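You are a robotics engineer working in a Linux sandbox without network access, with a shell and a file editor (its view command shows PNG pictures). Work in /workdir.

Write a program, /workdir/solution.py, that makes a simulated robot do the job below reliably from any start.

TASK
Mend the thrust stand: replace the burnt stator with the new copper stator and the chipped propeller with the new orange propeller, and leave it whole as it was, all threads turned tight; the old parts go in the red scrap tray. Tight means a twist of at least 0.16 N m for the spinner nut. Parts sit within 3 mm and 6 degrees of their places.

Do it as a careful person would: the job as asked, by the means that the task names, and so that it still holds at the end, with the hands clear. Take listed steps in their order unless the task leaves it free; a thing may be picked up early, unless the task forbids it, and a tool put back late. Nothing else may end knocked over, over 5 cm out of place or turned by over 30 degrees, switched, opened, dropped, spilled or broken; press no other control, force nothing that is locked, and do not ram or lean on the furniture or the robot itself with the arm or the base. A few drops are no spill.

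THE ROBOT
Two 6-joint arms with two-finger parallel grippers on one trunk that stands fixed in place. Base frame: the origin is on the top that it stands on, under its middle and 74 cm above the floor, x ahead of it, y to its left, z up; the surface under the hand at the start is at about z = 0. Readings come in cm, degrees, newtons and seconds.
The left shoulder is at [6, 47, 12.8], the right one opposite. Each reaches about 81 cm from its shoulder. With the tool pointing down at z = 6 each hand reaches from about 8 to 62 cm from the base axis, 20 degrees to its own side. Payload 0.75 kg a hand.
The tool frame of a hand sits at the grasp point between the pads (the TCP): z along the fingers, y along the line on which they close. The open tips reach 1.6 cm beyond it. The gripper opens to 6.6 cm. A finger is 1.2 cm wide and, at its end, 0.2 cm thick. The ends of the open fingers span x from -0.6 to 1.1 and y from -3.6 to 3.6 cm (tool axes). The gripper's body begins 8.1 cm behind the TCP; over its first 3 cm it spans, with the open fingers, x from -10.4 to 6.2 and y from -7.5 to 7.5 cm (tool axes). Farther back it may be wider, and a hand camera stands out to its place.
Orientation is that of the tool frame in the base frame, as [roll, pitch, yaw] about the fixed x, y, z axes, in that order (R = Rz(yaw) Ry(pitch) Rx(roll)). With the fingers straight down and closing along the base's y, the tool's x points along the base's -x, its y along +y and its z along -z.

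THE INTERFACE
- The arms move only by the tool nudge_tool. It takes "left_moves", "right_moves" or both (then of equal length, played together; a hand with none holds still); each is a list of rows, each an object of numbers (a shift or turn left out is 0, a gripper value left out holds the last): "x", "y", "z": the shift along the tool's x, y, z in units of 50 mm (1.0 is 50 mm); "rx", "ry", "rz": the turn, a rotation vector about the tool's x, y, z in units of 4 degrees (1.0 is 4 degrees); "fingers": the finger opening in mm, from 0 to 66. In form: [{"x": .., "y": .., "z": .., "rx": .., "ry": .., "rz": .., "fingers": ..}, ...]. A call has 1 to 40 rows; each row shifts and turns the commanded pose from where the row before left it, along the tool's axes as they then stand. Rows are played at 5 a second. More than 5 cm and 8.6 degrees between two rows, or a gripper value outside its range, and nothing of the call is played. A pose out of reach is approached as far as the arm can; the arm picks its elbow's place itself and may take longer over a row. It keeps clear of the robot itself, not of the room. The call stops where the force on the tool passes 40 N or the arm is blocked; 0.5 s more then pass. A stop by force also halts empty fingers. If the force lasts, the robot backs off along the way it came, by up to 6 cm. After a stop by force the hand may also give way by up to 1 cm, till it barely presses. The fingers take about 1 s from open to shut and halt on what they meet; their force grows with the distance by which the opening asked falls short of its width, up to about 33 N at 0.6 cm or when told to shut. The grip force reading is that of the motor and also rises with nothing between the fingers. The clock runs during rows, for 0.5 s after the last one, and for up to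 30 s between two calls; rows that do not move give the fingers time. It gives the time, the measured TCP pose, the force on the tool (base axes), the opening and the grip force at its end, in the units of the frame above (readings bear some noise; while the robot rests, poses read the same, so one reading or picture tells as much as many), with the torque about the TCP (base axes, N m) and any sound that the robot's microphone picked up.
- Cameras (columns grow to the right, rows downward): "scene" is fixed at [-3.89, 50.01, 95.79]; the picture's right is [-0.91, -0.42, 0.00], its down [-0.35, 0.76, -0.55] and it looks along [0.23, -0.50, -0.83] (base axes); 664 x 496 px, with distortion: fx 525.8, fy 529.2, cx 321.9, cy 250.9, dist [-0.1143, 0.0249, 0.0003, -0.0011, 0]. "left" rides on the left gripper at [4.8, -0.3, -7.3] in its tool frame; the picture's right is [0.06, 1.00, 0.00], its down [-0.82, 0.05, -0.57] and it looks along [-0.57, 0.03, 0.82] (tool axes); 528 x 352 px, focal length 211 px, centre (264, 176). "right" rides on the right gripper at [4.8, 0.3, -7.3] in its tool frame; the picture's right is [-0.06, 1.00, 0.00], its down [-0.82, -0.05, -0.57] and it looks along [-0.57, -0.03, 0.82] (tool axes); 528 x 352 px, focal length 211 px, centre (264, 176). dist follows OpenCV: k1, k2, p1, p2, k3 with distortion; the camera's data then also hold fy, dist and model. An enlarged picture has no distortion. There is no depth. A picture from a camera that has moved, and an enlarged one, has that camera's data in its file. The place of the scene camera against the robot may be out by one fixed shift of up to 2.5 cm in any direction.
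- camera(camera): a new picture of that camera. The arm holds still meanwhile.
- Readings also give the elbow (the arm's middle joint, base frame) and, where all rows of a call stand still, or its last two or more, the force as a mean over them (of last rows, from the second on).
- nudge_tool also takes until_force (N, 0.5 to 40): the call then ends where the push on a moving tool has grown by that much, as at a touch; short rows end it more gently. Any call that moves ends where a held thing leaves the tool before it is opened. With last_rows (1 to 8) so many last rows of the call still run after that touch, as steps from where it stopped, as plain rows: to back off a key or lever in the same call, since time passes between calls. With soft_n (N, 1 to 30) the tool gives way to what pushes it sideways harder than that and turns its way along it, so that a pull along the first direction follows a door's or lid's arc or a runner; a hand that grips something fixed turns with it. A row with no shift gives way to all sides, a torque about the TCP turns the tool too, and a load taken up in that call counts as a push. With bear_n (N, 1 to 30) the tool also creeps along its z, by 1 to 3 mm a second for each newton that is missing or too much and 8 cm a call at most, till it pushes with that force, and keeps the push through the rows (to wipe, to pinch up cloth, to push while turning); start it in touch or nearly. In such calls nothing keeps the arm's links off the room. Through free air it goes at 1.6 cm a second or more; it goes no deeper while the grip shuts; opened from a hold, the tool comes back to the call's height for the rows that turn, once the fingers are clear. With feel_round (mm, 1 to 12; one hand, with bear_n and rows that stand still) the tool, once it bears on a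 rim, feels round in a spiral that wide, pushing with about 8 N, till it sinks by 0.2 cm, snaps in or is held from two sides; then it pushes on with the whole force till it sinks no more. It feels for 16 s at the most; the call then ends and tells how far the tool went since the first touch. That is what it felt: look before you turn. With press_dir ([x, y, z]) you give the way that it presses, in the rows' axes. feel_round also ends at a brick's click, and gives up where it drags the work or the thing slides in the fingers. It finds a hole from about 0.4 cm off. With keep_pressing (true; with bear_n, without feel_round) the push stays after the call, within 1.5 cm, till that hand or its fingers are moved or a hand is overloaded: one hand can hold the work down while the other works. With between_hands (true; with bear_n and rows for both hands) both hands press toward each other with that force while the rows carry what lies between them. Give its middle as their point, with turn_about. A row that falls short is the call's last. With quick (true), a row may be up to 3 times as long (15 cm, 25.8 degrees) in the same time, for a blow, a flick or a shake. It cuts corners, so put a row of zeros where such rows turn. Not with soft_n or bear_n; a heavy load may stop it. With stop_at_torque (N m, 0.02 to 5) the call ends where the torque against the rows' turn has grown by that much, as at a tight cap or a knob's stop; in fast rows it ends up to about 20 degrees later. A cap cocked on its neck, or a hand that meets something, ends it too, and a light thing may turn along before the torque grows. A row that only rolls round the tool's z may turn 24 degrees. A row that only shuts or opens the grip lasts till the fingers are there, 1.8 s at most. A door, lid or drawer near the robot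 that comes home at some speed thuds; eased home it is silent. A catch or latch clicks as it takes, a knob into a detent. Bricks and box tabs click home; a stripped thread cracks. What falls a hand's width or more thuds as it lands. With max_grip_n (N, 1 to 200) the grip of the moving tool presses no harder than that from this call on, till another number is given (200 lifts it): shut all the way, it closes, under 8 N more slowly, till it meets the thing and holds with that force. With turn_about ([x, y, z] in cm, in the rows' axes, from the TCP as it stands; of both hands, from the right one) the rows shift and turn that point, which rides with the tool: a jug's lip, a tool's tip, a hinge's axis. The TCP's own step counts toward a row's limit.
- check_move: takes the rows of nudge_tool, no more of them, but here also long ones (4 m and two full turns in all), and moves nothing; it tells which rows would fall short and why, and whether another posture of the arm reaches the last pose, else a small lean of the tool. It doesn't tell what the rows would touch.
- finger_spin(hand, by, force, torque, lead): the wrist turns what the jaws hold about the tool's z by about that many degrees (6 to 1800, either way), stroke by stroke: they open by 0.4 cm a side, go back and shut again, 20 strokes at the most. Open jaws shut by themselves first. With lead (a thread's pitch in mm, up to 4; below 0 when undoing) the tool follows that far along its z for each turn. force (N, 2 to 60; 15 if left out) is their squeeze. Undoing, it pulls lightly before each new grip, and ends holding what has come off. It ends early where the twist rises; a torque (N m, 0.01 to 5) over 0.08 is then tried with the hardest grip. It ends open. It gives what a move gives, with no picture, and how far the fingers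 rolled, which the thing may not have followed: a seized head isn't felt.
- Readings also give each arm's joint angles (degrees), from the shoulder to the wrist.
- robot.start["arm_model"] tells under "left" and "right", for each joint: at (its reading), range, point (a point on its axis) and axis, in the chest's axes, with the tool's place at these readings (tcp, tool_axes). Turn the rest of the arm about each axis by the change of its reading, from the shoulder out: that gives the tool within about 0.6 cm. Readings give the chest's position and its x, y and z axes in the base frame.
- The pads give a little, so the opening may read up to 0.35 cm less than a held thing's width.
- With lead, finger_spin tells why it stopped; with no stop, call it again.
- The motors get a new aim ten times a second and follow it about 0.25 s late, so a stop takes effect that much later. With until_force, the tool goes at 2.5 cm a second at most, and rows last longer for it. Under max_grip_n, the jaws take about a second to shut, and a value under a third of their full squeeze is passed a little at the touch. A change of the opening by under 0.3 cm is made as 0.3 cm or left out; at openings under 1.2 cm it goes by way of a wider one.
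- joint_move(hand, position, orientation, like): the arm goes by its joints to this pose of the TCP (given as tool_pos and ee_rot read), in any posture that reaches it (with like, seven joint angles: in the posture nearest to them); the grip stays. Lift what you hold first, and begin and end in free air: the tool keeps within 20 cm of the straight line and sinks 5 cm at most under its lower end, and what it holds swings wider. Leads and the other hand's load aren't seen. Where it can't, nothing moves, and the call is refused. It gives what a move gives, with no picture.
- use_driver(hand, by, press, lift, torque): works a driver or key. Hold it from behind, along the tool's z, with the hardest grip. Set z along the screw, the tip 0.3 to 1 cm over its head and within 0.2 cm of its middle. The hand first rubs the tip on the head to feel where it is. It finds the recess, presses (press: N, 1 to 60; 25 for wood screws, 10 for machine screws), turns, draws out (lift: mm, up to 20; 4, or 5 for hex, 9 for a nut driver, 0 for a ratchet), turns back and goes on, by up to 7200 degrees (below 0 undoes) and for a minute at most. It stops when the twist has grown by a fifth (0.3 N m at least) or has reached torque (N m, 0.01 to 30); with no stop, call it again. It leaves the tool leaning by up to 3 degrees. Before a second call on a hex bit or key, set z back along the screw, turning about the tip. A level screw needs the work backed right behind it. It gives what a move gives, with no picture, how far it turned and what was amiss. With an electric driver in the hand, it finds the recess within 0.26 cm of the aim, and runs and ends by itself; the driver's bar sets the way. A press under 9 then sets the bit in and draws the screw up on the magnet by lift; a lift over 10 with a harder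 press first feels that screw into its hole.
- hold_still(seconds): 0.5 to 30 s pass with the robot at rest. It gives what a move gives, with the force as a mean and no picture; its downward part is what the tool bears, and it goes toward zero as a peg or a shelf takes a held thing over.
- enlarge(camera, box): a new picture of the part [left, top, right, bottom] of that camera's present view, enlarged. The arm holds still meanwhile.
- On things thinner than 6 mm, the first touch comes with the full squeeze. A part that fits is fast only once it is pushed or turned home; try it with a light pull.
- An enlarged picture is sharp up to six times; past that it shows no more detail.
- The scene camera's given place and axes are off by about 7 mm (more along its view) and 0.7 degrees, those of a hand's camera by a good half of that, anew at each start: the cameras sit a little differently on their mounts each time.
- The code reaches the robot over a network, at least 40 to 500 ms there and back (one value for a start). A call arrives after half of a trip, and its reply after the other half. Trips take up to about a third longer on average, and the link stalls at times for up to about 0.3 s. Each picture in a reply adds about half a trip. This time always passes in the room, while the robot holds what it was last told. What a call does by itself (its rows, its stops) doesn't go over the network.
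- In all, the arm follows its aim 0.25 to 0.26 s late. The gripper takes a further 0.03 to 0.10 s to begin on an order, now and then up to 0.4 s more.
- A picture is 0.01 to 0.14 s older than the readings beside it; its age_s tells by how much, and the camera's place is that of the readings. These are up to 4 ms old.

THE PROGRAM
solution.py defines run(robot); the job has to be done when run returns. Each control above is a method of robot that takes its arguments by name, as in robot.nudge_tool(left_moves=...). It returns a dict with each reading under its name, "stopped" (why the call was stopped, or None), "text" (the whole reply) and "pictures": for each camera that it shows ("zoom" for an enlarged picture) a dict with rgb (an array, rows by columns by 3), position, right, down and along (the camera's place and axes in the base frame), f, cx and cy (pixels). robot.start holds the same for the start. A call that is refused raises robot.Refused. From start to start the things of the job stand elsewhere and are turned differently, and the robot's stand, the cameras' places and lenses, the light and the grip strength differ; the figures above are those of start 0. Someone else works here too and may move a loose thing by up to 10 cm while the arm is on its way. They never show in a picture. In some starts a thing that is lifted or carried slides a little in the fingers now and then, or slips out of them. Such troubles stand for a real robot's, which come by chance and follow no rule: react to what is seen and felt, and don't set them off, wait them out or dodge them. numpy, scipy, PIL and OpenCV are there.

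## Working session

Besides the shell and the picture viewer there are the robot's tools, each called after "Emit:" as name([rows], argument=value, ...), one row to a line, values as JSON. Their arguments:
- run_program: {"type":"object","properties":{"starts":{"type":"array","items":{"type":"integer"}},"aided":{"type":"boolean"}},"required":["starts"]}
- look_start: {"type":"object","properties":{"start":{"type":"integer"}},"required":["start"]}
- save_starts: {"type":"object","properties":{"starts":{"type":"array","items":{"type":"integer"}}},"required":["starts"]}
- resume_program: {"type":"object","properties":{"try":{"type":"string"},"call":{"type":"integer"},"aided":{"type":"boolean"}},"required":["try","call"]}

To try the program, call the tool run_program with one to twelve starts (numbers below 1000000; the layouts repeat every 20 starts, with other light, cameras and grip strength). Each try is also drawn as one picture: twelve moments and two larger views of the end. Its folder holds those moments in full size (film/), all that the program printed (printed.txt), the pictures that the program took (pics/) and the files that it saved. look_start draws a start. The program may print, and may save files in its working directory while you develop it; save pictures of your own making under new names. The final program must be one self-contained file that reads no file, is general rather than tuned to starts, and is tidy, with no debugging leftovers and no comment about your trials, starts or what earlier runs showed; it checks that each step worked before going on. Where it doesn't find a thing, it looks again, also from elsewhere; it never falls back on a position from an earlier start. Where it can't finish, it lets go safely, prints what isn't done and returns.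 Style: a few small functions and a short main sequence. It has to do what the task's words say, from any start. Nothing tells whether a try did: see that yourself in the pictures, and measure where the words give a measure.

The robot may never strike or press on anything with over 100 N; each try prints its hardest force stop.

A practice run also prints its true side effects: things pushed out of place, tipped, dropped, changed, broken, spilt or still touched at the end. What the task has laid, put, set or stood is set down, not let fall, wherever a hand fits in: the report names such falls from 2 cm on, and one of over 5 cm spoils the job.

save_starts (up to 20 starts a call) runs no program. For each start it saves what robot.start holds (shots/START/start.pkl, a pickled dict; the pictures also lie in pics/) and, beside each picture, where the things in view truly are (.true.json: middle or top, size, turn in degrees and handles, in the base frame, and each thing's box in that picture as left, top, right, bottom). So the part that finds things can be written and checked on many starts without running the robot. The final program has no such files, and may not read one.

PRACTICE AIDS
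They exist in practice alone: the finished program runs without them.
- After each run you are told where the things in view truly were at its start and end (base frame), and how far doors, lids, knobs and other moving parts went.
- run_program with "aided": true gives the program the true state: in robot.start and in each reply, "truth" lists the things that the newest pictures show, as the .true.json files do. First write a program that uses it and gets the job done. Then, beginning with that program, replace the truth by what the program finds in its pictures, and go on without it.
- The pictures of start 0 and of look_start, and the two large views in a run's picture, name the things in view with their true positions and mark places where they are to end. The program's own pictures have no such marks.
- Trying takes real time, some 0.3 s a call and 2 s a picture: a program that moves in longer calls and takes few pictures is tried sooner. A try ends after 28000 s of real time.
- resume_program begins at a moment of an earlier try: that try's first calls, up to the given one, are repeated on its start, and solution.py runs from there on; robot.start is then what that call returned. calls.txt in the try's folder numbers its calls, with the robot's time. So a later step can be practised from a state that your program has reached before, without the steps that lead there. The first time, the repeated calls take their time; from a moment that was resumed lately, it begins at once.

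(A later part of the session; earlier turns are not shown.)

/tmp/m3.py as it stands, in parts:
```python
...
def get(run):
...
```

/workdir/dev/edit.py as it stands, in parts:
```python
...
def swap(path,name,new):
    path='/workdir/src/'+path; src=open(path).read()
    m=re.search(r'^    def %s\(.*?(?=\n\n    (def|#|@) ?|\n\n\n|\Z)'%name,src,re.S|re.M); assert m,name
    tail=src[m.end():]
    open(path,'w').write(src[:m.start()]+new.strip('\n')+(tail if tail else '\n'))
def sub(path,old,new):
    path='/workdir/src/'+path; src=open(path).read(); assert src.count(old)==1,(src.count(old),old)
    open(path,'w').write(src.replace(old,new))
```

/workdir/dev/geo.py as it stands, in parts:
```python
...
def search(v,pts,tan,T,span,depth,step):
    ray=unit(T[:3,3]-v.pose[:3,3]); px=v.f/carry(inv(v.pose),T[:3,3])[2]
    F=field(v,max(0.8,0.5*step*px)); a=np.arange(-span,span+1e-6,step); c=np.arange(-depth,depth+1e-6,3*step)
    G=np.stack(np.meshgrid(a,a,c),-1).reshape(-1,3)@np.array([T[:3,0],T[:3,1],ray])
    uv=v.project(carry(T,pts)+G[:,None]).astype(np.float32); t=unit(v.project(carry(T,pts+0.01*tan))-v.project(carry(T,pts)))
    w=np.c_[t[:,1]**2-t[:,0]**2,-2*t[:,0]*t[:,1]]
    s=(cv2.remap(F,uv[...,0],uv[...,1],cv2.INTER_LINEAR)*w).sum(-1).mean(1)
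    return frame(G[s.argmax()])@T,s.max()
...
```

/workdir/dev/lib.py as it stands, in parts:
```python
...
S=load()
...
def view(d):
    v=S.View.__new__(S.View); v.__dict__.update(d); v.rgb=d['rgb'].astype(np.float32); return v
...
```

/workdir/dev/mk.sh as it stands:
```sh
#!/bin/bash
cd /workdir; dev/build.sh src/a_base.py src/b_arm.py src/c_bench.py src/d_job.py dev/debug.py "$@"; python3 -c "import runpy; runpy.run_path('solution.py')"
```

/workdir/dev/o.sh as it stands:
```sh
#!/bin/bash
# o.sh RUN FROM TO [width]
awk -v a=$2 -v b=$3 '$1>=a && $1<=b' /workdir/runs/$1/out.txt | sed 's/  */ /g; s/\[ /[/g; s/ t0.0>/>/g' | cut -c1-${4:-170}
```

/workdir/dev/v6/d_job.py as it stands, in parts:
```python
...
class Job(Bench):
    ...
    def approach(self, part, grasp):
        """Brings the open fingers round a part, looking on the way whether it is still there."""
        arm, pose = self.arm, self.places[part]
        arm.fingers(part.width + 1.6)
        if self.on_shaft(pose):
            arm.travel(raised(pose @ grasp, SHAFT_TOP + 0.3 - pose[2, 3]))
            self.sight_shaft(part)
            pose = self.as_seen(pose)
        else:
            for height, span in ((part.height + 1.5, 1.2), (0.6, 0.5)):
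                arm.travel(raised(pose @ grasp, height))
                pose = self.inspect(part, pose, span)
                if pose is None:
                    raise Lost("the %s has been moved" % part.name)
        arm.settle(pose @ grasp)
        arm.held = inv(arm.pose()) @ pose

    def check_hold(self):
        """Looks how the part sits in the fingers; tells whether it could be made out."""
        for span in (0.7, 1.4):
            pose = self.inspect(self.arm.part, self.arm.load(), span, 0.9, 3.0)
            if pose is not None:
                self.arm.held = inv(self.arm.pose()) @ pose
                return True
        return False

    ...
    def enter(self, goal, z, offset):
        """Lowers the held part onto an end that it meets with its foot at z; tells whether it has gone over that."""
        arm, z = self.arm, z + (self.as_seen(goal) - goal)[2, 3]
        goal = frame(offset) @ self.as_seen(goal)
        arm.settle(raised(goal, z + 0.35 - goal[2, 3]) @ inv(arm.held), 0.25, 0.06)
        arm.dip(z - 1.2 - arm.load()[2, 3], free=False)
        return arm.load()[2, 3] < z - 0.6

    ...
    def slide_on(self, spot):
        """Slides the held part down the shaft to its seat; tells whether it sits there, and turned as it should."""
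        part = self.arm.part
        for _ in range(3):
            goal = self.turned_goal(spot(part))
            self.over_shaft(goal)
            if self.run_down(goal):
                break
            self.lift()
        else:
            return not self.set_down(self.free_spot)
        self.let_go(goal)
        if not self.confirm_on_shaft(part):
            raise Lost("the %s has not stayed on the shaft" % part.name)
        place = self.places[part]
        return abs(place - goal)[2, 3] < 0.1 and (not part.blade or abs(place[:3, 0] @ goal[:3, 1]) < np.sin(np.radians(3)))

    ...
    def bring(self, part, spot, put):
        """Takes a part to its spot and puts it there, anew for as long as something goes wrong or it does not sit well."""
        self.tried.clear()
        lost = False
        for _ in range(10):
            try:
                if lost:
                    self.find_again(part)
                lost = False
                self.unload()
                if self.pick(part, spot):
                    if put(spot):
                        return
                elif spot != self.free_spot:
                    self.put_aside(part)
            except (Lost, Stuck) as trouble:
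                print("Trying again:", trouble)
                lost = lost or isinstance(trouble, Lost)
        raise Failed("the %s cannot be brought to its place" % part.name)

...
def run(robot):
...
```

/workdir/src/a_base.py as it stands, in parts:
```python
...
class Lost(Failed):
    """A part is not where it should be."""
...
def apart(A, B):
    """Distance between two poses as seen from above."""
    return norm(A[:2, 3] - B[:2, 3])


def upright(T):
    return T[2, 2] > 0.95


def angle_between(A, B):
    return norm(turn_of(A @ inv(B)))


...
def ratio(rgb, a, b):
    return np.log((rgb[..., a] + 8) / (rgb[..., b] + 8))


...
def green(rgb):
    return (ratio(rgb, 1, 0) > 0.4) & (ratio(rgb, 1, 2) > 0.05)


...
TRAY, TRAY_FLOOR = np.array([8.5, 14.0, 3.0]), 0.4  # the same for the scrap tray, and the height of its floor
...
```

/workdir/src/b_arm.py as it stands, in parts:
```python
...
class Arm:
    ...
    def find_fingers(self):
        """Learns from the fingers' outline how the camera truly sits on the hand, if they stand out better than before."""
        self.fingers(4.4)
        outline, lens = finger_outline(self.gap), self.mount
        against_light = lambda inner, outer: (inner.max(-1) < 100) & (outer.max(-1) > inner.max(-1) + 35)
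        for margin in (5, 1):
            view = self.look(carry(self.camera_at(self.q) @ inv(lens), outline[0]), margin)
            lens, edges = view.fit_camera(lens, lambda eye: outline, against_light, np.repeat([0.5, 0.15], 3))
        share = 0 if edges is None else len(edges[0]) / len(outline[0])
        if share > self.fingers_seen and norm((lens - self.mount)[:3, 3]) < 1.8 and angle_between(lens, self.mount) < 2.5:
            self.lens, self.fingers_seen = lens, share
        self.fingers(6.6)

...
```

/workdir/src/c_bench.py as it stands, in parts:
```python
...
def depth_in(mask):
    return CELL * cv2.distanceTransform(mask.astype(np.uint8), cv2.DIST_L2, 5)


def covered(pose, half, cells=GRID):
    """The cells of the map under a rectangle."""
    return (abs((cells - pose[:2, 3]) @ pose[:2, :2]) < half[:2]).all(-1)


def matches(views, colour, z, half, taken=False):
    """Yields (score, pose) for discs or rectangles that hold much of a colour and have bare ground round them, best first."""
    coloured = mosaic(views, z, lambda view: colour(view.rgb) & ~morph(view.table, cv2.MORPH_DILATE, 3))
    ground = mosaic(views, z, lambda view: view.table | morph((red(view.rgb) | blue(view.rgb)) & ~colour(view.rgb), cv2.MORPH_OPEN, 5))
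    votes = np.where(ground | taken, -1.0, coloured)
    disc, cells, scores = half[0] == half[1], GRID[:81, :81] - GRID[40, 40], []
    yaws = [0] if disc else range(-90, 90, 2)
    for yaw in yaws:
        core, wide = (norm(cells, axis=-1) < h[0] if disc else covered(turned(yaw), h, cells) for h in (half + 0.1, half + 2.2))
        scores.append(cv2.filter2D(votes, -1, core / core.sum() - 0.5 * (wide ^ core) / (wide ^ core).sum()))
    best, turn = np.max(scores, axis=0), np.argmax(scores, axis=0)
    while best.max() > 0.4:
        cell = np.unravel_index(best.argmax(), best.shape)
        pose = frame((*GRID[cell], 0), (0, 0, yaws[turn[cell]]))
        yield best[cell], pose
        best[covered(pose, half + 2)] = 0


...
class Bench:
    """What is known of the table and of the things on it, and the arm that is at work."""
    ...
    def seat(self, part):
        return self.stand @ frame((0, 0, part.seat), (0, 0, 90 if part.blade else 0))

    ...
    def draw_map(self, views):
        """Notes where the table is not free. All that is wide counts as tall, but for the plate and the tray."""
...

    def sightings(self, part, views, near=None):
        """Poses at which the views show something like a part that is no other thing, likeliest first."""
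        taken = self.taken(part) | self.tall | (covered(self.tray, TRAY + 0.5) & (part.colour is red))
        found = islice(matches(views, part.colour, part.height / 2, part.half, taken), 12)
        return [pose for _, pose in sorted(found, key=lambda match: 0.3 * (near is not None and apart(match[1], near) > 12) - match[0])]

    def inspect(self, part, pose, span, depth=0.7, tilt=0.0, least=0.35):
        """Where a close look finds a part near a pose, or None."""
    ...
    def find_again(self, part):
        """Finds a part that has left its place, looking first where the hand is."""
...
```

View /tmp/m.png

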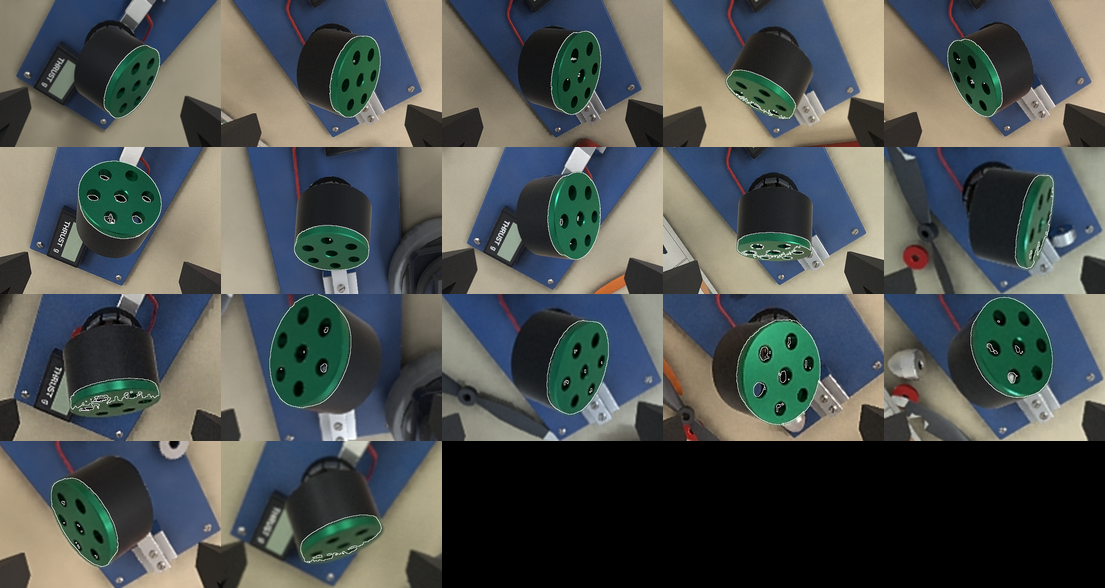

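```bash
cd /workdir && python3 - <<'E'
import sys; sys.path.insert(0,'dev')
from edit import sub,swap
sub('a_base.py','(ratio(rgb, 1, 0) > 0.4) & (ratio(rgb, 1, 2) > 0.05)','(ratio(rgb, 1, 0) > 0.25) & (ratio(rgb, 1, 2) > 0.02)')
sub('b_arm.py','norm((lens - self.mount)[:3, 3]) < 1.8 and angle_between(lens, self.mount) < 2.5','norm((lens - self.mount)[:3, 3]) < 4 and angle_between(lens, self.mount) < 2.5')
sub('d_job.py','''                pose = self.inspect(part, pose, span)
                if pose is None:
                    raise Lost("the %s has been moved" % part.name)
''','''                seen = self.inspect(part, pose, span)
                if seen is None and upright(pose):
                    raise Lost("the %s has been moved" % part.name)
                pose = pose if seen is None else seen
''')
sub('d_job.py','''            raise Lost("the %s has not stayed on the shaft" % part.name)
''','''            self.find_again(part)
''')
E
for s in 13 14; do grep -E "^ *[0-9]+ +> " runs/022_start$s/out.txt | sed 's/  */ /g; s/t=.*//' | grep -v "set_down\|slide_on" | tr '\n' ';' | cut -c1-900; echo; done; for s in 2 4 6 9 13 14 15 17; do echo $s $(grep -c "enter.*False" runs/022_start$s/out.txt) $(grep -c "enter.*True" runs/022_start$s/out.txt); done
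```

```text
 0 > explore ; 72 > find new orange propeller [12] ; 79 > find new copper stator [12] ; 84 > put_aside spinner nut ; 84 > unscrew ; 166 > put_aside red prop washer ; 189 > scrap chipped propeller ; 212 > put_aside knurled drive hub ; 233 > put_aside motor bell ; 247 > find_again motor bell ; 278 > scrap burnt stator ; 306 > mount new copper stator ; 516 > mount motor bell ; 553 > mount knurled drive hub ; 586 > mount new orange propeller ; 627 > mount red prop washer ; 659 > mount spinner nut ; 674 > screw_on seat ; 674 > start_thread seat ; 747 > withdraw ;

 0 > explore ; 73 > find new orange propeller [12] ; 149 > find new copper stator [12] ; 152 > put_aside spinner nut ; 152 > unscrew ; 233 > put_aside red prop washer ; 254 > scrap chipped propeller ; 284 > put_aside knurled drive hub ; 309 > put_aside motor bell ; 325 > find_again motor bell ; 361 > scrap burnt stator ; 385 > mount new copper stator ; 435 > mount motor bell ; 440 > find_again motor bell ; 450 > find motor bell (view, view, view) ; 479 > mount knurled drive hub ; 511 > mount new orange propeller ; 702 > mount red prop washer ; 728 > mount spinner nut ; 741 > screw_on seat ; 741 > start_thread seat ; 817 > withdraw ;

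2 6 6
4 0 7
6 8 6
9 8 6
13 20 11
14 18 8
15 1 6
17 8 7
```

```bash
cd /workdir && dev/o.sh 022_start13 306 516 175 | grep -v settle | sed 's/new copper stator//; s/truth.*yaw/yaw/' | cut -c1-150 | head -60
```

```text
 306 inspect burnt stator <[35.96 33.43 0.40] 100.0> 1.200 -> <[36.06 33.36 0.31] 100.0> score 0.64 yaw 10.0 tilt 0
 306 set_down -> True 
 306 > mount  t=
 306 plan  <[35.56 2.18 6.60] 0.2> (left, right) -> (right, <[0.40 0.69 2.65] 60.0 t20.0>) 
 312 inspect  <[38.13 -31.69 -0.11] 0.9> 1.200 -> <[38.23 -31.68 -0.02] 0.9> score 0.51 yaw -149.0 tilt 0
 314 inspect  <[38.23 -31.68 -0.02] 0.9> 0.500 -> <[38.22 -31.67 -0.04] 0.8> score 0.54 yaw -149.0 tilt 0
 316 shut_on  -> None at <[38.21 -31.71 1.03] 60.7 t20.0> gap 4.09 F [-0.3, -0.3, 5.2] M -0.03
 318 inspect  <[38.05 -31.71 1.49] 0.7 t0.9> 0.700 0.900 3.000 -> <[37.94 -31.54 1.61] 1.5 t5.6> score 0.55 yaw -149.0 tilt 1
 318 > slide_on seat t=
 322 inspect  <[34.58 -0.58 14.47] 120.3 t0.2> 0.700 0.900 3.000 -> <[34.64 -0.66 14.37] 120.2 t1.0> score 0.50 yaw -31.0 tilt 5
 323 sight_shaft -> False score 0.37 d [0.00 0.00 0.00]
 325 inspect  <[34.25 -1.69 14.43] 120.2 t0.4> 0.700 0.900 3.000 -> <[34.25 -1.77 14.42] 120.3 t1.5> score 0.50 yaw -30.0 tilt 6
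 326 sight_shaft -> True score 0.48 d [-0.06 -0.16 0.21]
 335 enter <[35.56 2.18 6.60] 120.2> 14.200 (0, 0, 0) -> False depth [0.06 0.09 -0.34] F -0.3
 342 enter <[35.56 2.18 6.60] 120.2> 14.200 (0, 0, 0) -> False depth [0.06 0.13 -0.51] F -2.0
 348 enter <[35.56 2.18 6.60] 120.2> 14.200 (0.130, 0.000, 0) -> True depth [0.10 -0.08 -0.88] F -0.6
 351 enter <[35.56 2.18 6.60] 120.2> 9.500 (0, 0, 0) -> False depth [0.03 0.06 -0.13] F 3.4
 356 enter <[35.56 2.18 6.60] 120.2> 9.500 (0, 0, 0) -> False depth [0.11 -0.11 -0.22] F 5.3
 366 enter <[35.56 2.18 6.60] 120.2> 9.500 (0.130, 0.000, 0) -> False depth [0.14 0.14 -0.12] F 3.0
 370 enter <[35.56 2.18 6.60] 120.2> 9.500 (-0.065, 0.113, 0) -> False depth [-0.00 0.12 -0.12] F 1.6
 378 enter <[35.56 2.18 6.60] 120.2> 9.500 (-0.065, -0.113, 0) -> True depth [-0.07 -0.14 -0.94] F -2.2
 380 run_down <[35.56 2.18 6.60] 120.2> -> False [0.04 -0.05 1.09]
 382 inspect  <[35.58 1.96 14.50] 120.9 t0.6> 0.700 0.900 3.000 -> <[35.61 2.01 14.50] 120.7 t2.1> score 0.48 yaw -30.0 tilt 6
 386 inspect  <[34.55 -0.95 14.73] 119.8 t0.2> 0.700 0.900 3.000 -> <[34.65 -0.92 14.72] 119.5 t2.1> score 0.48 yaw -31.0 tilt 4
 387 sight_shaft -> True score 0.46 d [-0.04 -0.06 -0.06]
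 393 enter <[35.56 2.18 6.60] 120.2> 14.200 (0, 0, 0) -> False depth [0.03 0.02 -0.43] F -5.4
 399 enter <[35.56 2.18 6.60] 120.2> 14.200 (0, 0, 0) -> True depth [0.01 0.11 -0.90] F 1.0
 402 enter <[35.56 2.18 6.60] 120.2> 9.500 (0, 0, 0) -> False depth [0.08 -0.04 -0.35] F 0.7
 405 enter <[35.56 2.18 6.60] 120.2> 9.500 (0, 0, 0) -> False depth [0.14 -0.02 -0.01] F 2.8
 409 enter <[35.56 2.18 6.60] 120.2> 9.500 (0.130, 0.000, 0) -> False depth [0.24 0.15 0.13] F 1.9
 412 enter <[35.56 2.18 6.60] 120.2> 9.500 (-0.065, 0.113, 0) -> False depth [-0.08 0.20 0.15] F 1.8
 417 enter <[35.56 2.18 6.60] 120.2> 9.500 (-0.065, -0.113, 0) -> False depth [0.09 -0.02 -0.35] F 1.1
 422 enter <[35.56 2.18 6.60] 120.2> 9.500 (0.065, 0.113, 0) -> False depth [0.08 0.16 0.15] F 3.1
 428 enter <[35.56 2.18 6.60] 120.2> 9.500 (-0.130, 0.000, 0) -> False depth [-0.03 0.18 0.15] F 3.9
 431 enter <[35.56 2.18 6.60] 120.2> 9.500 (0.065, -0.113, 0) -> False depth [0.14 -0.11 -0.52] F -1.0
 431 run_down <[35.56 2.18 6.60] 120.2> -> False [0.14 -0.11 2.38]
 433 inspect  <[35.70 2.13 15.26] 120.2 t0.6> 0.700 0.900 3.000 -> <[35.80 2.19 15.25] 119.5 t3.0> score 0.48 yaw -30.0 tilt 4
 437 inspect  <[36.19 -0.93 14.92] 150.3 t0.1> 0.700 0.900 3.000 -> <[36.20 -1.22 14.86] 151.5 t6.8> score 0.53 yaw 0.0 tilt 5
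 438 sight_shaft -> True score 0.71 d [0.02 -0.12 0.19]
 444 enter <[35.56 2.18 6.60] 150.2> 14.200 (0, 0, 0) -> True depth [-0.09 -0.02 -1.19] F -3.8
 447 enter <[35.56 2.18 6.60] 150.2> 9.500 (0, 0, 0) -> False depth [0.03 -0.06 -0.52] F -1.1
 455 enter <[35.56 2.18 6.60] 150.2> 9.500 (0, 0, 0) -> True depth [0.03 -0.09 -1.05] F -0.1
 457 run_down <[35.56 2.18 6.60] 150.2> -> False [0.07 -0.03 0.94]
 459 inspect  <[35.62 2.06 14.19] 150.6 t0.3> 0.700 0.900 3.000 -> <[35.60 2.08 14.22] 150.5 t0.8> score 0.50 yaw 0.0 tilt 5
 459 > set_down free_spot t=
 459 free_spot  -> <[18.50 -5.50 0.00] 0.0> 
 463 still_free <[18.50 -5.50 0.00] -150.0> -> True 
 466 inspect  <[18.39 -5.36 4.25] -149.8 t0.4> 0.700 0.900 3.000 -> <[18.36 -5.16 4.24] -150.4 t4.9> score 0.57 yaw 60.0 tilt 5
 471 inspect  <[18.50 -5.50 0.00] -150.0> 1.200 -> <[18.42 -5.55 -0.16] -150.4> score 0.60 yaw 59.0 tilt 0
 471 set_down -> True 
 471 slide_on -> False 
 471 plan  <[35.56 2.18 6.60] 0.2> (left, right) -> (left, <[-0.53 0.00 2.68] 180.0 t10.0>) 
 477 inspect  <[18.42 -5.55 -0.16] -150.0> 1.200 -> <[18.37 -5.52 0.02] -150.7> score 0.61 yaw 59.0 tilt 0
 479 inspect  <[18.37 -5.52 0.02] -150.7> 0.500 -> <[18.36 -5.54 0.00] -150.8> score 0.64 yaw 59.0 tilt 0
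 481 shut_on  -> None at <[18.37 -5.57 1.03] 29.1 t10.2> gap 4.09 F [0.4, -1.5, 6.6] M -0.04
 483 inspect  <[18.39 -5.41 1.00] -150.9 t0.9> 0.700 0.900 3.000 -> <[18.34 -5.30 1.06] -149.9 t3.3> score 0.65 yaw 59.0 tilt 1
 483 > slide_on seat t=
 488 inspect  <[34.61 5.18 14.80] -0.2 t0.8> 0.700 0.900 3.000 -> <[34.65 5.30 14.83] -1.7 t3.9> score 0.60 yaw -151.0 tilt 3
 489 sight_shaft -> True score 0.76 d [0.08 0.10 0.16]
 502 enter <[35.56 2.18 6.60] 0.2> 14.200 (0, 0, 0) -> True depth [0.13 0.04 -1.18] F -3.6
```

```bash
cd /workdir && dev/o.sh 022_start14 73 149 150 | sed 's/new orange propeller//'; dev/o.sh 022_start14 511 702 200 | grep -v settle | sed 's/new orange propeller//; s/enter <[^>]*>/enter/' | cut -c1-165 | head -50
```

```text
 73 calibrate left False -> None <[29.27 -3.15 0.00] -0.1> views 6 err [-0.74 -0.36 -0.43 2.30 2.41 -5.29 -0.15 0.05 -0.44 0.00 0.04 -0.09 -0.06 -0.19
 73 find_tray [12] -> None <[37.00 28.50 0.00] 4.0> truth [38.1, 28.8, 1.5] -86.0
 73 > find  [12] t=
 73 sightings  [12] None -> (<[20.50 -37.50 0.00] 74.0>) 
 77 inspect  <[20.50 -37.50 0.00] 74.0> 1.600 -> None score 0.09 truth [20.10 -41.00 0.05] yaw 73.0 tilt 0
 78 sightings  (view) <[20.50 -37.50 0.00] 74.0> -> (<[21.00 -35.50 0.00] 74.0>) 
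 80 inspect  <[21.00 -35.50 0.00] 74.0> 1.600 -> None score 0.08 truth [20.10 -41.00 0.05] yaw 73.0 tilt 0
 81 sightings  (view) <[21.00 -35.50 0.00] 74.0> -> (<[21.00 -35.50 0.00] 74.0>) 
 112 sightings  [12] None -> (<[21.00 -35.50 0.00] 78.0>) 
 115 inspect  <[21.00 -35.50 0.00] 78.0> 1.600 -> None score 0.09 truth [20.10 -41.00 0.05] yaw 73.0 tilt 0
 116 sightings  (view) <[21.00 -35.50 0.00] 78.0> -> (<[21.00 -35.50 0.00] 74.0>) 
 145 sightings  [12] None -> (<[19.50 -41.00 0.00] 78.0>, <[23.00 -28.00 0.00] 74.0>) 
 149 inspect  <[19.50 -41.00 0.00] 78.0> 1.600 -> <[19.31 -41.19 -0.11] 74.0> score 0.60 truth [20.10 -41.00 0.05] yaw 73.0 tilt 0
 149 > find new copper stator [12] t=
 149 sightings new copper stator [12] None -> (<[25.00 -19.00 0.00] 0.0>) 
 511 inspect knurled drive hub <[29.24 -3.18 10.23] -0.1> 0.500 0.500 -> <[29.24 -3.20 10.10] -0.1> score 0.45 truth [30.00 -3.10 10.10] yaw -86.0 tilt 0
 511 confirm_on_shaft knurled drive hub -> True 
 511 slide_on -> True 
 511 > mount  t=
 511 plan  <[29.27 -3.15 11.30] 89.9> (left, right) -> (right, <[1.04 0.00 1.92] -0.0 t30.0>) 
 519 inspect  <[19.31 -41.19 -0.11] 74.0> 1.200 -> <[19.32 -40.99 -0.12] 74.0> score 0.55 truth [20.10 -41.00 0.05] yaw 73.0 tilt 0
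 522 inspect  <[19.32 -40.99 -0.12] 74.0> 0.500 -> <[19.33 -41.03 -0.11] 74.1> score 0.61 truth [20.10 -41.00 0.05] yaw 73.0 tilt 0
 533 shut_on  -> None at <[19.05 -41.33 0.36] 73.9 t30.5> gap 1.88 F [-2.4, -1.3, 1.1] M 0.05
 535 inspect  <[19.11 -41.19 1.80] 73.7 t0.3> 0.700 0.900 3.000 -> <[18.96 -41.02 1.87] 73.8 t4.0> score 0.66 truth [19.80 -41.00 1.95] yaw 73.0 tilt 0
 535 > slide_on seat t=
 541 inspect  <[27.15 -4.11 15.10] -89.7 t0.3> 0.700 0.900 3.000 -> <[27.07 -3.98 14.56] -89.7 t1.5> score 0.57 truth [27.80 -4.00 15.15] yaw -86.0 tilt 19
 542 sight_shaft -> True score 0.64 d [-0.00 -0.00 -0.01]
 546 enter 14.200 (0, 0, 0) -> False depth [0.04 0.14 -0.44] F 6.2
 549 enter 14.200 (0, 0, 0) -> False depth [0.04 0.12 -0.42] F 4.8
 551 enter 14.200 (0.130, 0.000, 0) -> False depth [0.15 0.20 -0.47] F 4.2
 562 enter 14.200 (-0.065, 0.113, 0) -> False depth [-0.08 0.28 -0.54] F 5.1
 573 enter 14.200 (-0.065, -0.113, 0) -> False depth [-0.07 0.01 -0.38] F 4.1
 578 enter 14.200 (0.065, 0.113, 0) -> False depth [0.01 0.20 -0.50] F 4.8
 583 enter 14.200 (-0.130, 0.000, 0) -> False depth [-0.02 0.12 -0.44] F 5.2
 586 enter 14.200 (0.065, -0.113, 0) -> False depth [0.08 0.03 -0.42] F 6.2
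 586 run_down <[29.27 -3.15 11.30] -90.1> -> False [0.08 0.03 2.48]
 588 inspect  <[29.37 -3.23 15.04] -90.2 t0.8> 0.700 0.900 3.000 -> <[29.37 -3.22 15.05] -90.2 t0.7> score 0.51 truth [30.10 -3.20 15.65] yaw -87.0 tilt 21
 592 inspect  <[27.10 -4.09 15.21] -90.2 t0.4> 0.700 0.900 3.000 -> <[27.05 -4.08 15.20] -90.2 t0.8> score 0.54 truth [27.80 -4.10 15.75] yaw -87.0 tilt 20
 593 sight_shaft -> True score 0.69 d [-0.00 -0.02 0.01]
 598 enter 14.200 (0, 0, 0) -> False depth [-0.04 0.14 -0.42] F 2.9
 604 enter 14.200 (0, 0, 0) -> False depth [0.09 0.06 -0.40] F 5.3
 608 enter 14.200 (0.130, 0.000, 0) -> False depth [0.11 0.10 -0.42] F 6.7
 611 enter 14.200 (-0.065, 0.113, 0) -> False depth [-0.08 0.31 -0.51] F 3.8
 613 enter 14.200 (-0.065, -0.113, 0) -> False depth [-0.11 0.10 -0.42] F 4.8
 618 enter 14.200 (0.065, 0.113, 0) -> True depth [0.06 0.34 -0.91] F 3.9
 620 run_down <[29.27 -3.15 11.30] -90.1> -> False [0.00 0.31 1.56]
 622 inspect  <[29.27 -2.94 14.61] -90.4 t1.6> 0.700 0.900 3.000 -> <[29.27 -2.95 14.67] -90.4 t1.4> score 0.56 truth [30.00 -2.90 15.15] yaw -87.0 tilt 16
 626 inspect  <[27.24 -4.22 15.28] -90.4 t0.2> 0.700 0.900 3.000 -> <[27.25 -4.23 15.21] -90.4 t0.4> score 0.55 truth [28.00 -4.20 15.75] yaw -87.0 tilt 17
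 627 sight_shaft -> True score 0.69 d [0.01 -0.02 0.06]
 632 enter 14.200 (0, 0, 0) -> False depth [-0.05 0.05 -0.49] F 3.1
 643 enter 14.200 (0, 0, 0) -> True depth [0.04 0.26 -1.03] F 4.4
 645 run_down <[29.27 -3.15 11.30] -90.1> -> False [-0.01 0.23 1.42]
 647 inspect  <[29.19 -3.12 14.61] -89.9 t1.6> 0.700 0.900 3.000 -> <[29.20 -3.13 14.66] -89.9 t1.6> score 0.56 truth [29.90 -3.10 15.15] yaw -86.0 tilt 13
 647 > set_down free_spot t=
 647 free_spot  -> <[34.50 -42.50 0.00] 0.0> 
 652 still_free <[34.50 -42.50 0.00] 0.0> -> True 
 655 inspect  <[34.62 -42.48 4.19] -0.3 t0.1> 0.700 0.900 3.000 -> <[34.63 -42.47 4.08] -0.3 t0.4> score 0.53 truth [35.40 -42.30 4.75] yaw 4.0 tilt 15
 661 inspect  <[34.50 -42.50 0.00] 0.0> 1.200 -> <[34.37 -42.42 -0.16] 6.4> score 0.61 truth [35.10 -42.30 0.05] yaw 6.0 tilt 0
 661 set_down -> True 
 661 slide_on -> False 
 661 plan  <[29.27 -3.15 11.30] 89.9> (left, right) -> (right, <[0.25 0.00 2.00] -0.0>) 
 667 inspect  <[34.37 -42.42 -0.16] 0.0> 1.200 -> <[34.35 -42.42 -0.20] 6.5> score 0.68 truth [35.10 -42.30 0.05] yaw 6.0 tilt 0
 670 inspect  <[34.35 -42.42 -0.20] 6.5> 0.500 -> <[34.34 -42.41 -0.21] 6.7> score 0.68 truth [35.10 -42.30 0.05] yaw 6.0 tilt 0
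 681 shut_on  -> None at <[34.29 -42.42 0.13] 7.0 t0.4> gap 1.88 F [-2.8, -0.1, 2.6] M 0.06
 683 inspect  <[34.32 -42.30 1.78] 6.7 t0.3> 0.700 0.900 3.000 -> <[34.38 -42.37 1.83] 6.7 t0.4> score 0.59 truth [35.10 -42.20 1.95] yaw 6.0 tilt 0
```

```bash
cd /workdir && cat > /tmp/t1.py <<'E'
import re,glob,collections,numpy as np
np.set_printoptions(suppress=True,precision=1,linewidth=200)
A=collections.defaultdict(list);B=collections.defaultdict(list); rounds=collections.Counter()
for f in sorted(glob.glob('/workdir/runs/0[12][7902]_*/out.txt')):
    if int(f.split('/')[-2][:3])<17: continue
    last=''; n=0; lean=None
    for l in open(f):
        m=re.search(r'inspect ([a-z ]+) <[^>]* t([\d.]+)> 0.700 0.900 3.000 -> <[^>]* t([\d.]+)> score ([\d.]+).* tilt (\d+)',l)
        if m:
            if 'shut_on' in last: A[m[1]].append((float(m[2]),float(m[3]),int(m[5])))
            if '> slide_on' in last or '> start_thread' in last: B[m[1]].append((float(m[2]),float(m[3]),int(m[5]),f.split('/')[-2]))
        if '> slide_on' in l: n=0
        if ' run_down' in l: n+=1; rounds[n,'True' in l]+=1
        last=l
for k in A:
    M=np.array(A[k]); print('%-22s lift: est'%k,np.percentile(M[:,1],[50,90,100]),'true',np.percentile(M[:,2],[50,90,100]),end='')
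    if B[k]: N=np.array([b[:3] for b in B[k]]); print('  at shaft: est',np.percentile(N[:,1],[50,90,100]),'true',np.percentile(N[:,2],[50,90,100]),[(b[3][:3]+b[3][9:],b[1],b[2]) for b in B[k] if b[2]>=6])
    else: print()
print(sorted(rounds.items()))
E
python3 /tmp/t1.py
```

```text
red prop washer        lift: est [0.6 1.4 4.7] true [0. 1. 1.]  at shaft: est [0.5 1.  1.4] true [1. 1. 3.] []
chipped propeller      lift: est [0.9 1.4 3.8] true [0. 1. 1.]
knurled drive hub      lift: est [1.  1.8 3.8] true [0. 1. 2.]  at shaft: est [0.8 1.5 2.1] true [1. 2. 3.] []
motor bell             lift: est [ 0.6  1.5 51.9] true [ 0.   1.4 52. ]  at shaft: est [0.4 0.9 1.2] true [1. 1. 2.] []
burnt stator           lift: est [0.6 4.3 9.4] true [0. 1. 1.]
new copper stator      lift: est [1.3 3.4 5.6] true [0. 1. 1.]  at shaft: est [0.8 2.1 5.2] true [2.  3.8 5. ] []
new orange propeller   lift: est [0.7 1.7 4. ] true [0. 1. 1.]  at shaft: est [1.  1.5 2.6] true [ 1.  2. 19.] [('020114', 0.9, 8), ('02214', 1.5, 19)]
spinner nut            lift: est [0.8 1.9 2.1] true [0. 1. 1.]  at shaft: est [1.1 2.2 3.7] true [1. 2. 3.] []
[((1, False), 8), ((1, True), 199), ((2, False), 3), ((2, True), 5), ((3, False), 2), ((3, True), 1)]
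```

```bash
cd /workdir && python3 - <<'E'
import sys; sys.path.insert(0,'dev')
from edit import sub,swap
swap('c_bench.py','sightings','''    def sightings(self, part, views, near=None):
        """Poses at which the views show something like a part that is no other thing, likeliest first."""
        taken = self.taken(part) | (covered(self.tray, TRAY + 0.5) & (part.colour is red))
        found = islice(matches(views, part.colour, part.height / 2, part.half, taken, depth_in(self.tall) < 3), 12)
        far = lambda pose: near is not None and apart(pose, near) > 12
        return [pose for _, pose in sorted(found, key=lambda match: 0.3 * far(match[1]) - match[0])]
''')
sub('c_bench.py','half, taken=False):','half, taken=False, within=True):')
sub('c_bench.py','best, turn = np.max(scores, axis=0), ','best, turn = np.max(scores, axis=0) * within, ')
sub('d_job.py','span, 0.9, 3.0)','span, 0.9, 1.5)')
E
cat > /tmp/s1.py <<'E'
import sys,glob; sys.path.insert(0,'/workdir/dev'); sys.path.insert(0,'/tmp')
from lib import *
from m3 import get
def one(run):
    D=get(run)
    if not D: return run,
    V=[view(v) for v in D['views']]; B=S.Bench.__new__(S.Bench); B.stand,B.tray,B.arms=D['stand'],D['tray'],[]; B.draw_map(V)
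    B.places={p:B.seat(p) for p in (S.NUT,S.OLD_PROP,S.BELL)}; out=[]
    for p in (S.NEW_PROP,S.NEW_STATOR):
        t=np.array(D['truth'][p.name]['centre'][:2])+D['stand'][:2,3]-D['truth']['spinner nut']['centre'][:2]
        L=B.sightings(p,V); out.append('%d: %s'%(len(L),[round(float(np.linalg.norm(P[:2,3]-t)),1) for P in L[:3]]))
        if L: B.places[p]=L[0]
    return run[:3]+run[9:],*out
if __name__=='__main__':
    from multiprocessing import Pool
    runs=sorted({f[8:-4] for f in glob.glob('/tmp/sc_*')}|{'022_start14'})
    print(*(' '.join(r) for r in Pool(2,maxtasksperchild=1).imap(one,runs)),sep=' | ')
E
python3 /tmp/s1.py
```

```text
019113 2: [0.5, 13.5] 2: [0.3, 25.7] | 019114 2: [0.1, 13.9] 2: [0.3, 26.6] | 019121 1: [0.3] 2: [0.6, 34.6] | 019122 1: [0.2] 1: [0.4] | 019123 1: [0.5] 1: [0.1] | 019124 1: [0.2] 1: [0.2] | 019125 1: [0.4] 2: [0.6, 37.6] | 019126 1: [0.1] 6: [1.0, 81.9, 78.4] | 019127 1: [0.6] 1: [0.5] | 019128 1: [0.5] 1: [0.3] | 019_start133 | 019134 2: [0.7, 14.1] 2: [0.1, 26.8] | 020114 2: [0.1, 14.0] 1: [0.4] | 020133 1: [0.9] 5: [0.3, 45.1, 49.3] | 020140 1: [0.2] 2: [0.3, 45.7] | 020141 1: [0.0] 1: [0.5] | 020142 1: [0.3] 2: [0.4, 30.6] | 020143 1: [0.3] 1: [0.2] | 020144 1: [0.0] 1: [0.3] | 020145 1: [0.2] 2: [0.5, 38.0] | 020146 1: [0.5] 1: [1.5] | 020147 1: [0.8] 2: [0.8, 47.8] | 020149 1: [0.7] 2: [0.2, 28.5] | 0210 1: [0.2] 1: [0.3] | 0211 1: [0.3] 2: [0.6, 34.6] | 02110 1: [0.3] 3: [0.8, 43.4, 44.7] | 02111 1: [0.6] 4: [0.4, 48.8, 48.3] | 0212 1: [0.3] 2: [0.4, 27.5] | 0213 1: [0.3] 1: [0.2] | 0214 2: [0.4, 13.5] 1: [0.9] | 0215 1: [0.1] 2: [0.5, 37.4] | 0216 1: [0.1] 1: [1.6] | 0217 1: [0.6] 2: [0.6, 55.1] | 0218 1: [0.4] 1: [0.5] | 0219 1: [0.7] 3: [0.3, 19.8, 11.6] | 02214 2: [0.2, 14.1] 2: [0.4, 26.8]
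```

```bash
cd /workdir && ls && wc -l src/*.py && cat dev/mk.sh
```

```text
__pycache__
dev
out.txt
pics
runs
shots
solution.py
src
start0
  354 src/a_base.py
  299 src/b_arm.py
  354 src/c_bench.py
  280 src/d_job.py
 1287 total
#!/bin/bash
cd /workdir; dev/build.sh src/a_base.py src/b_arm.py src/c_bench.py src/d_job.py dev/debug.py "$@"; python3 -c "import runpy; runpy.run_path('solution.py')"
```

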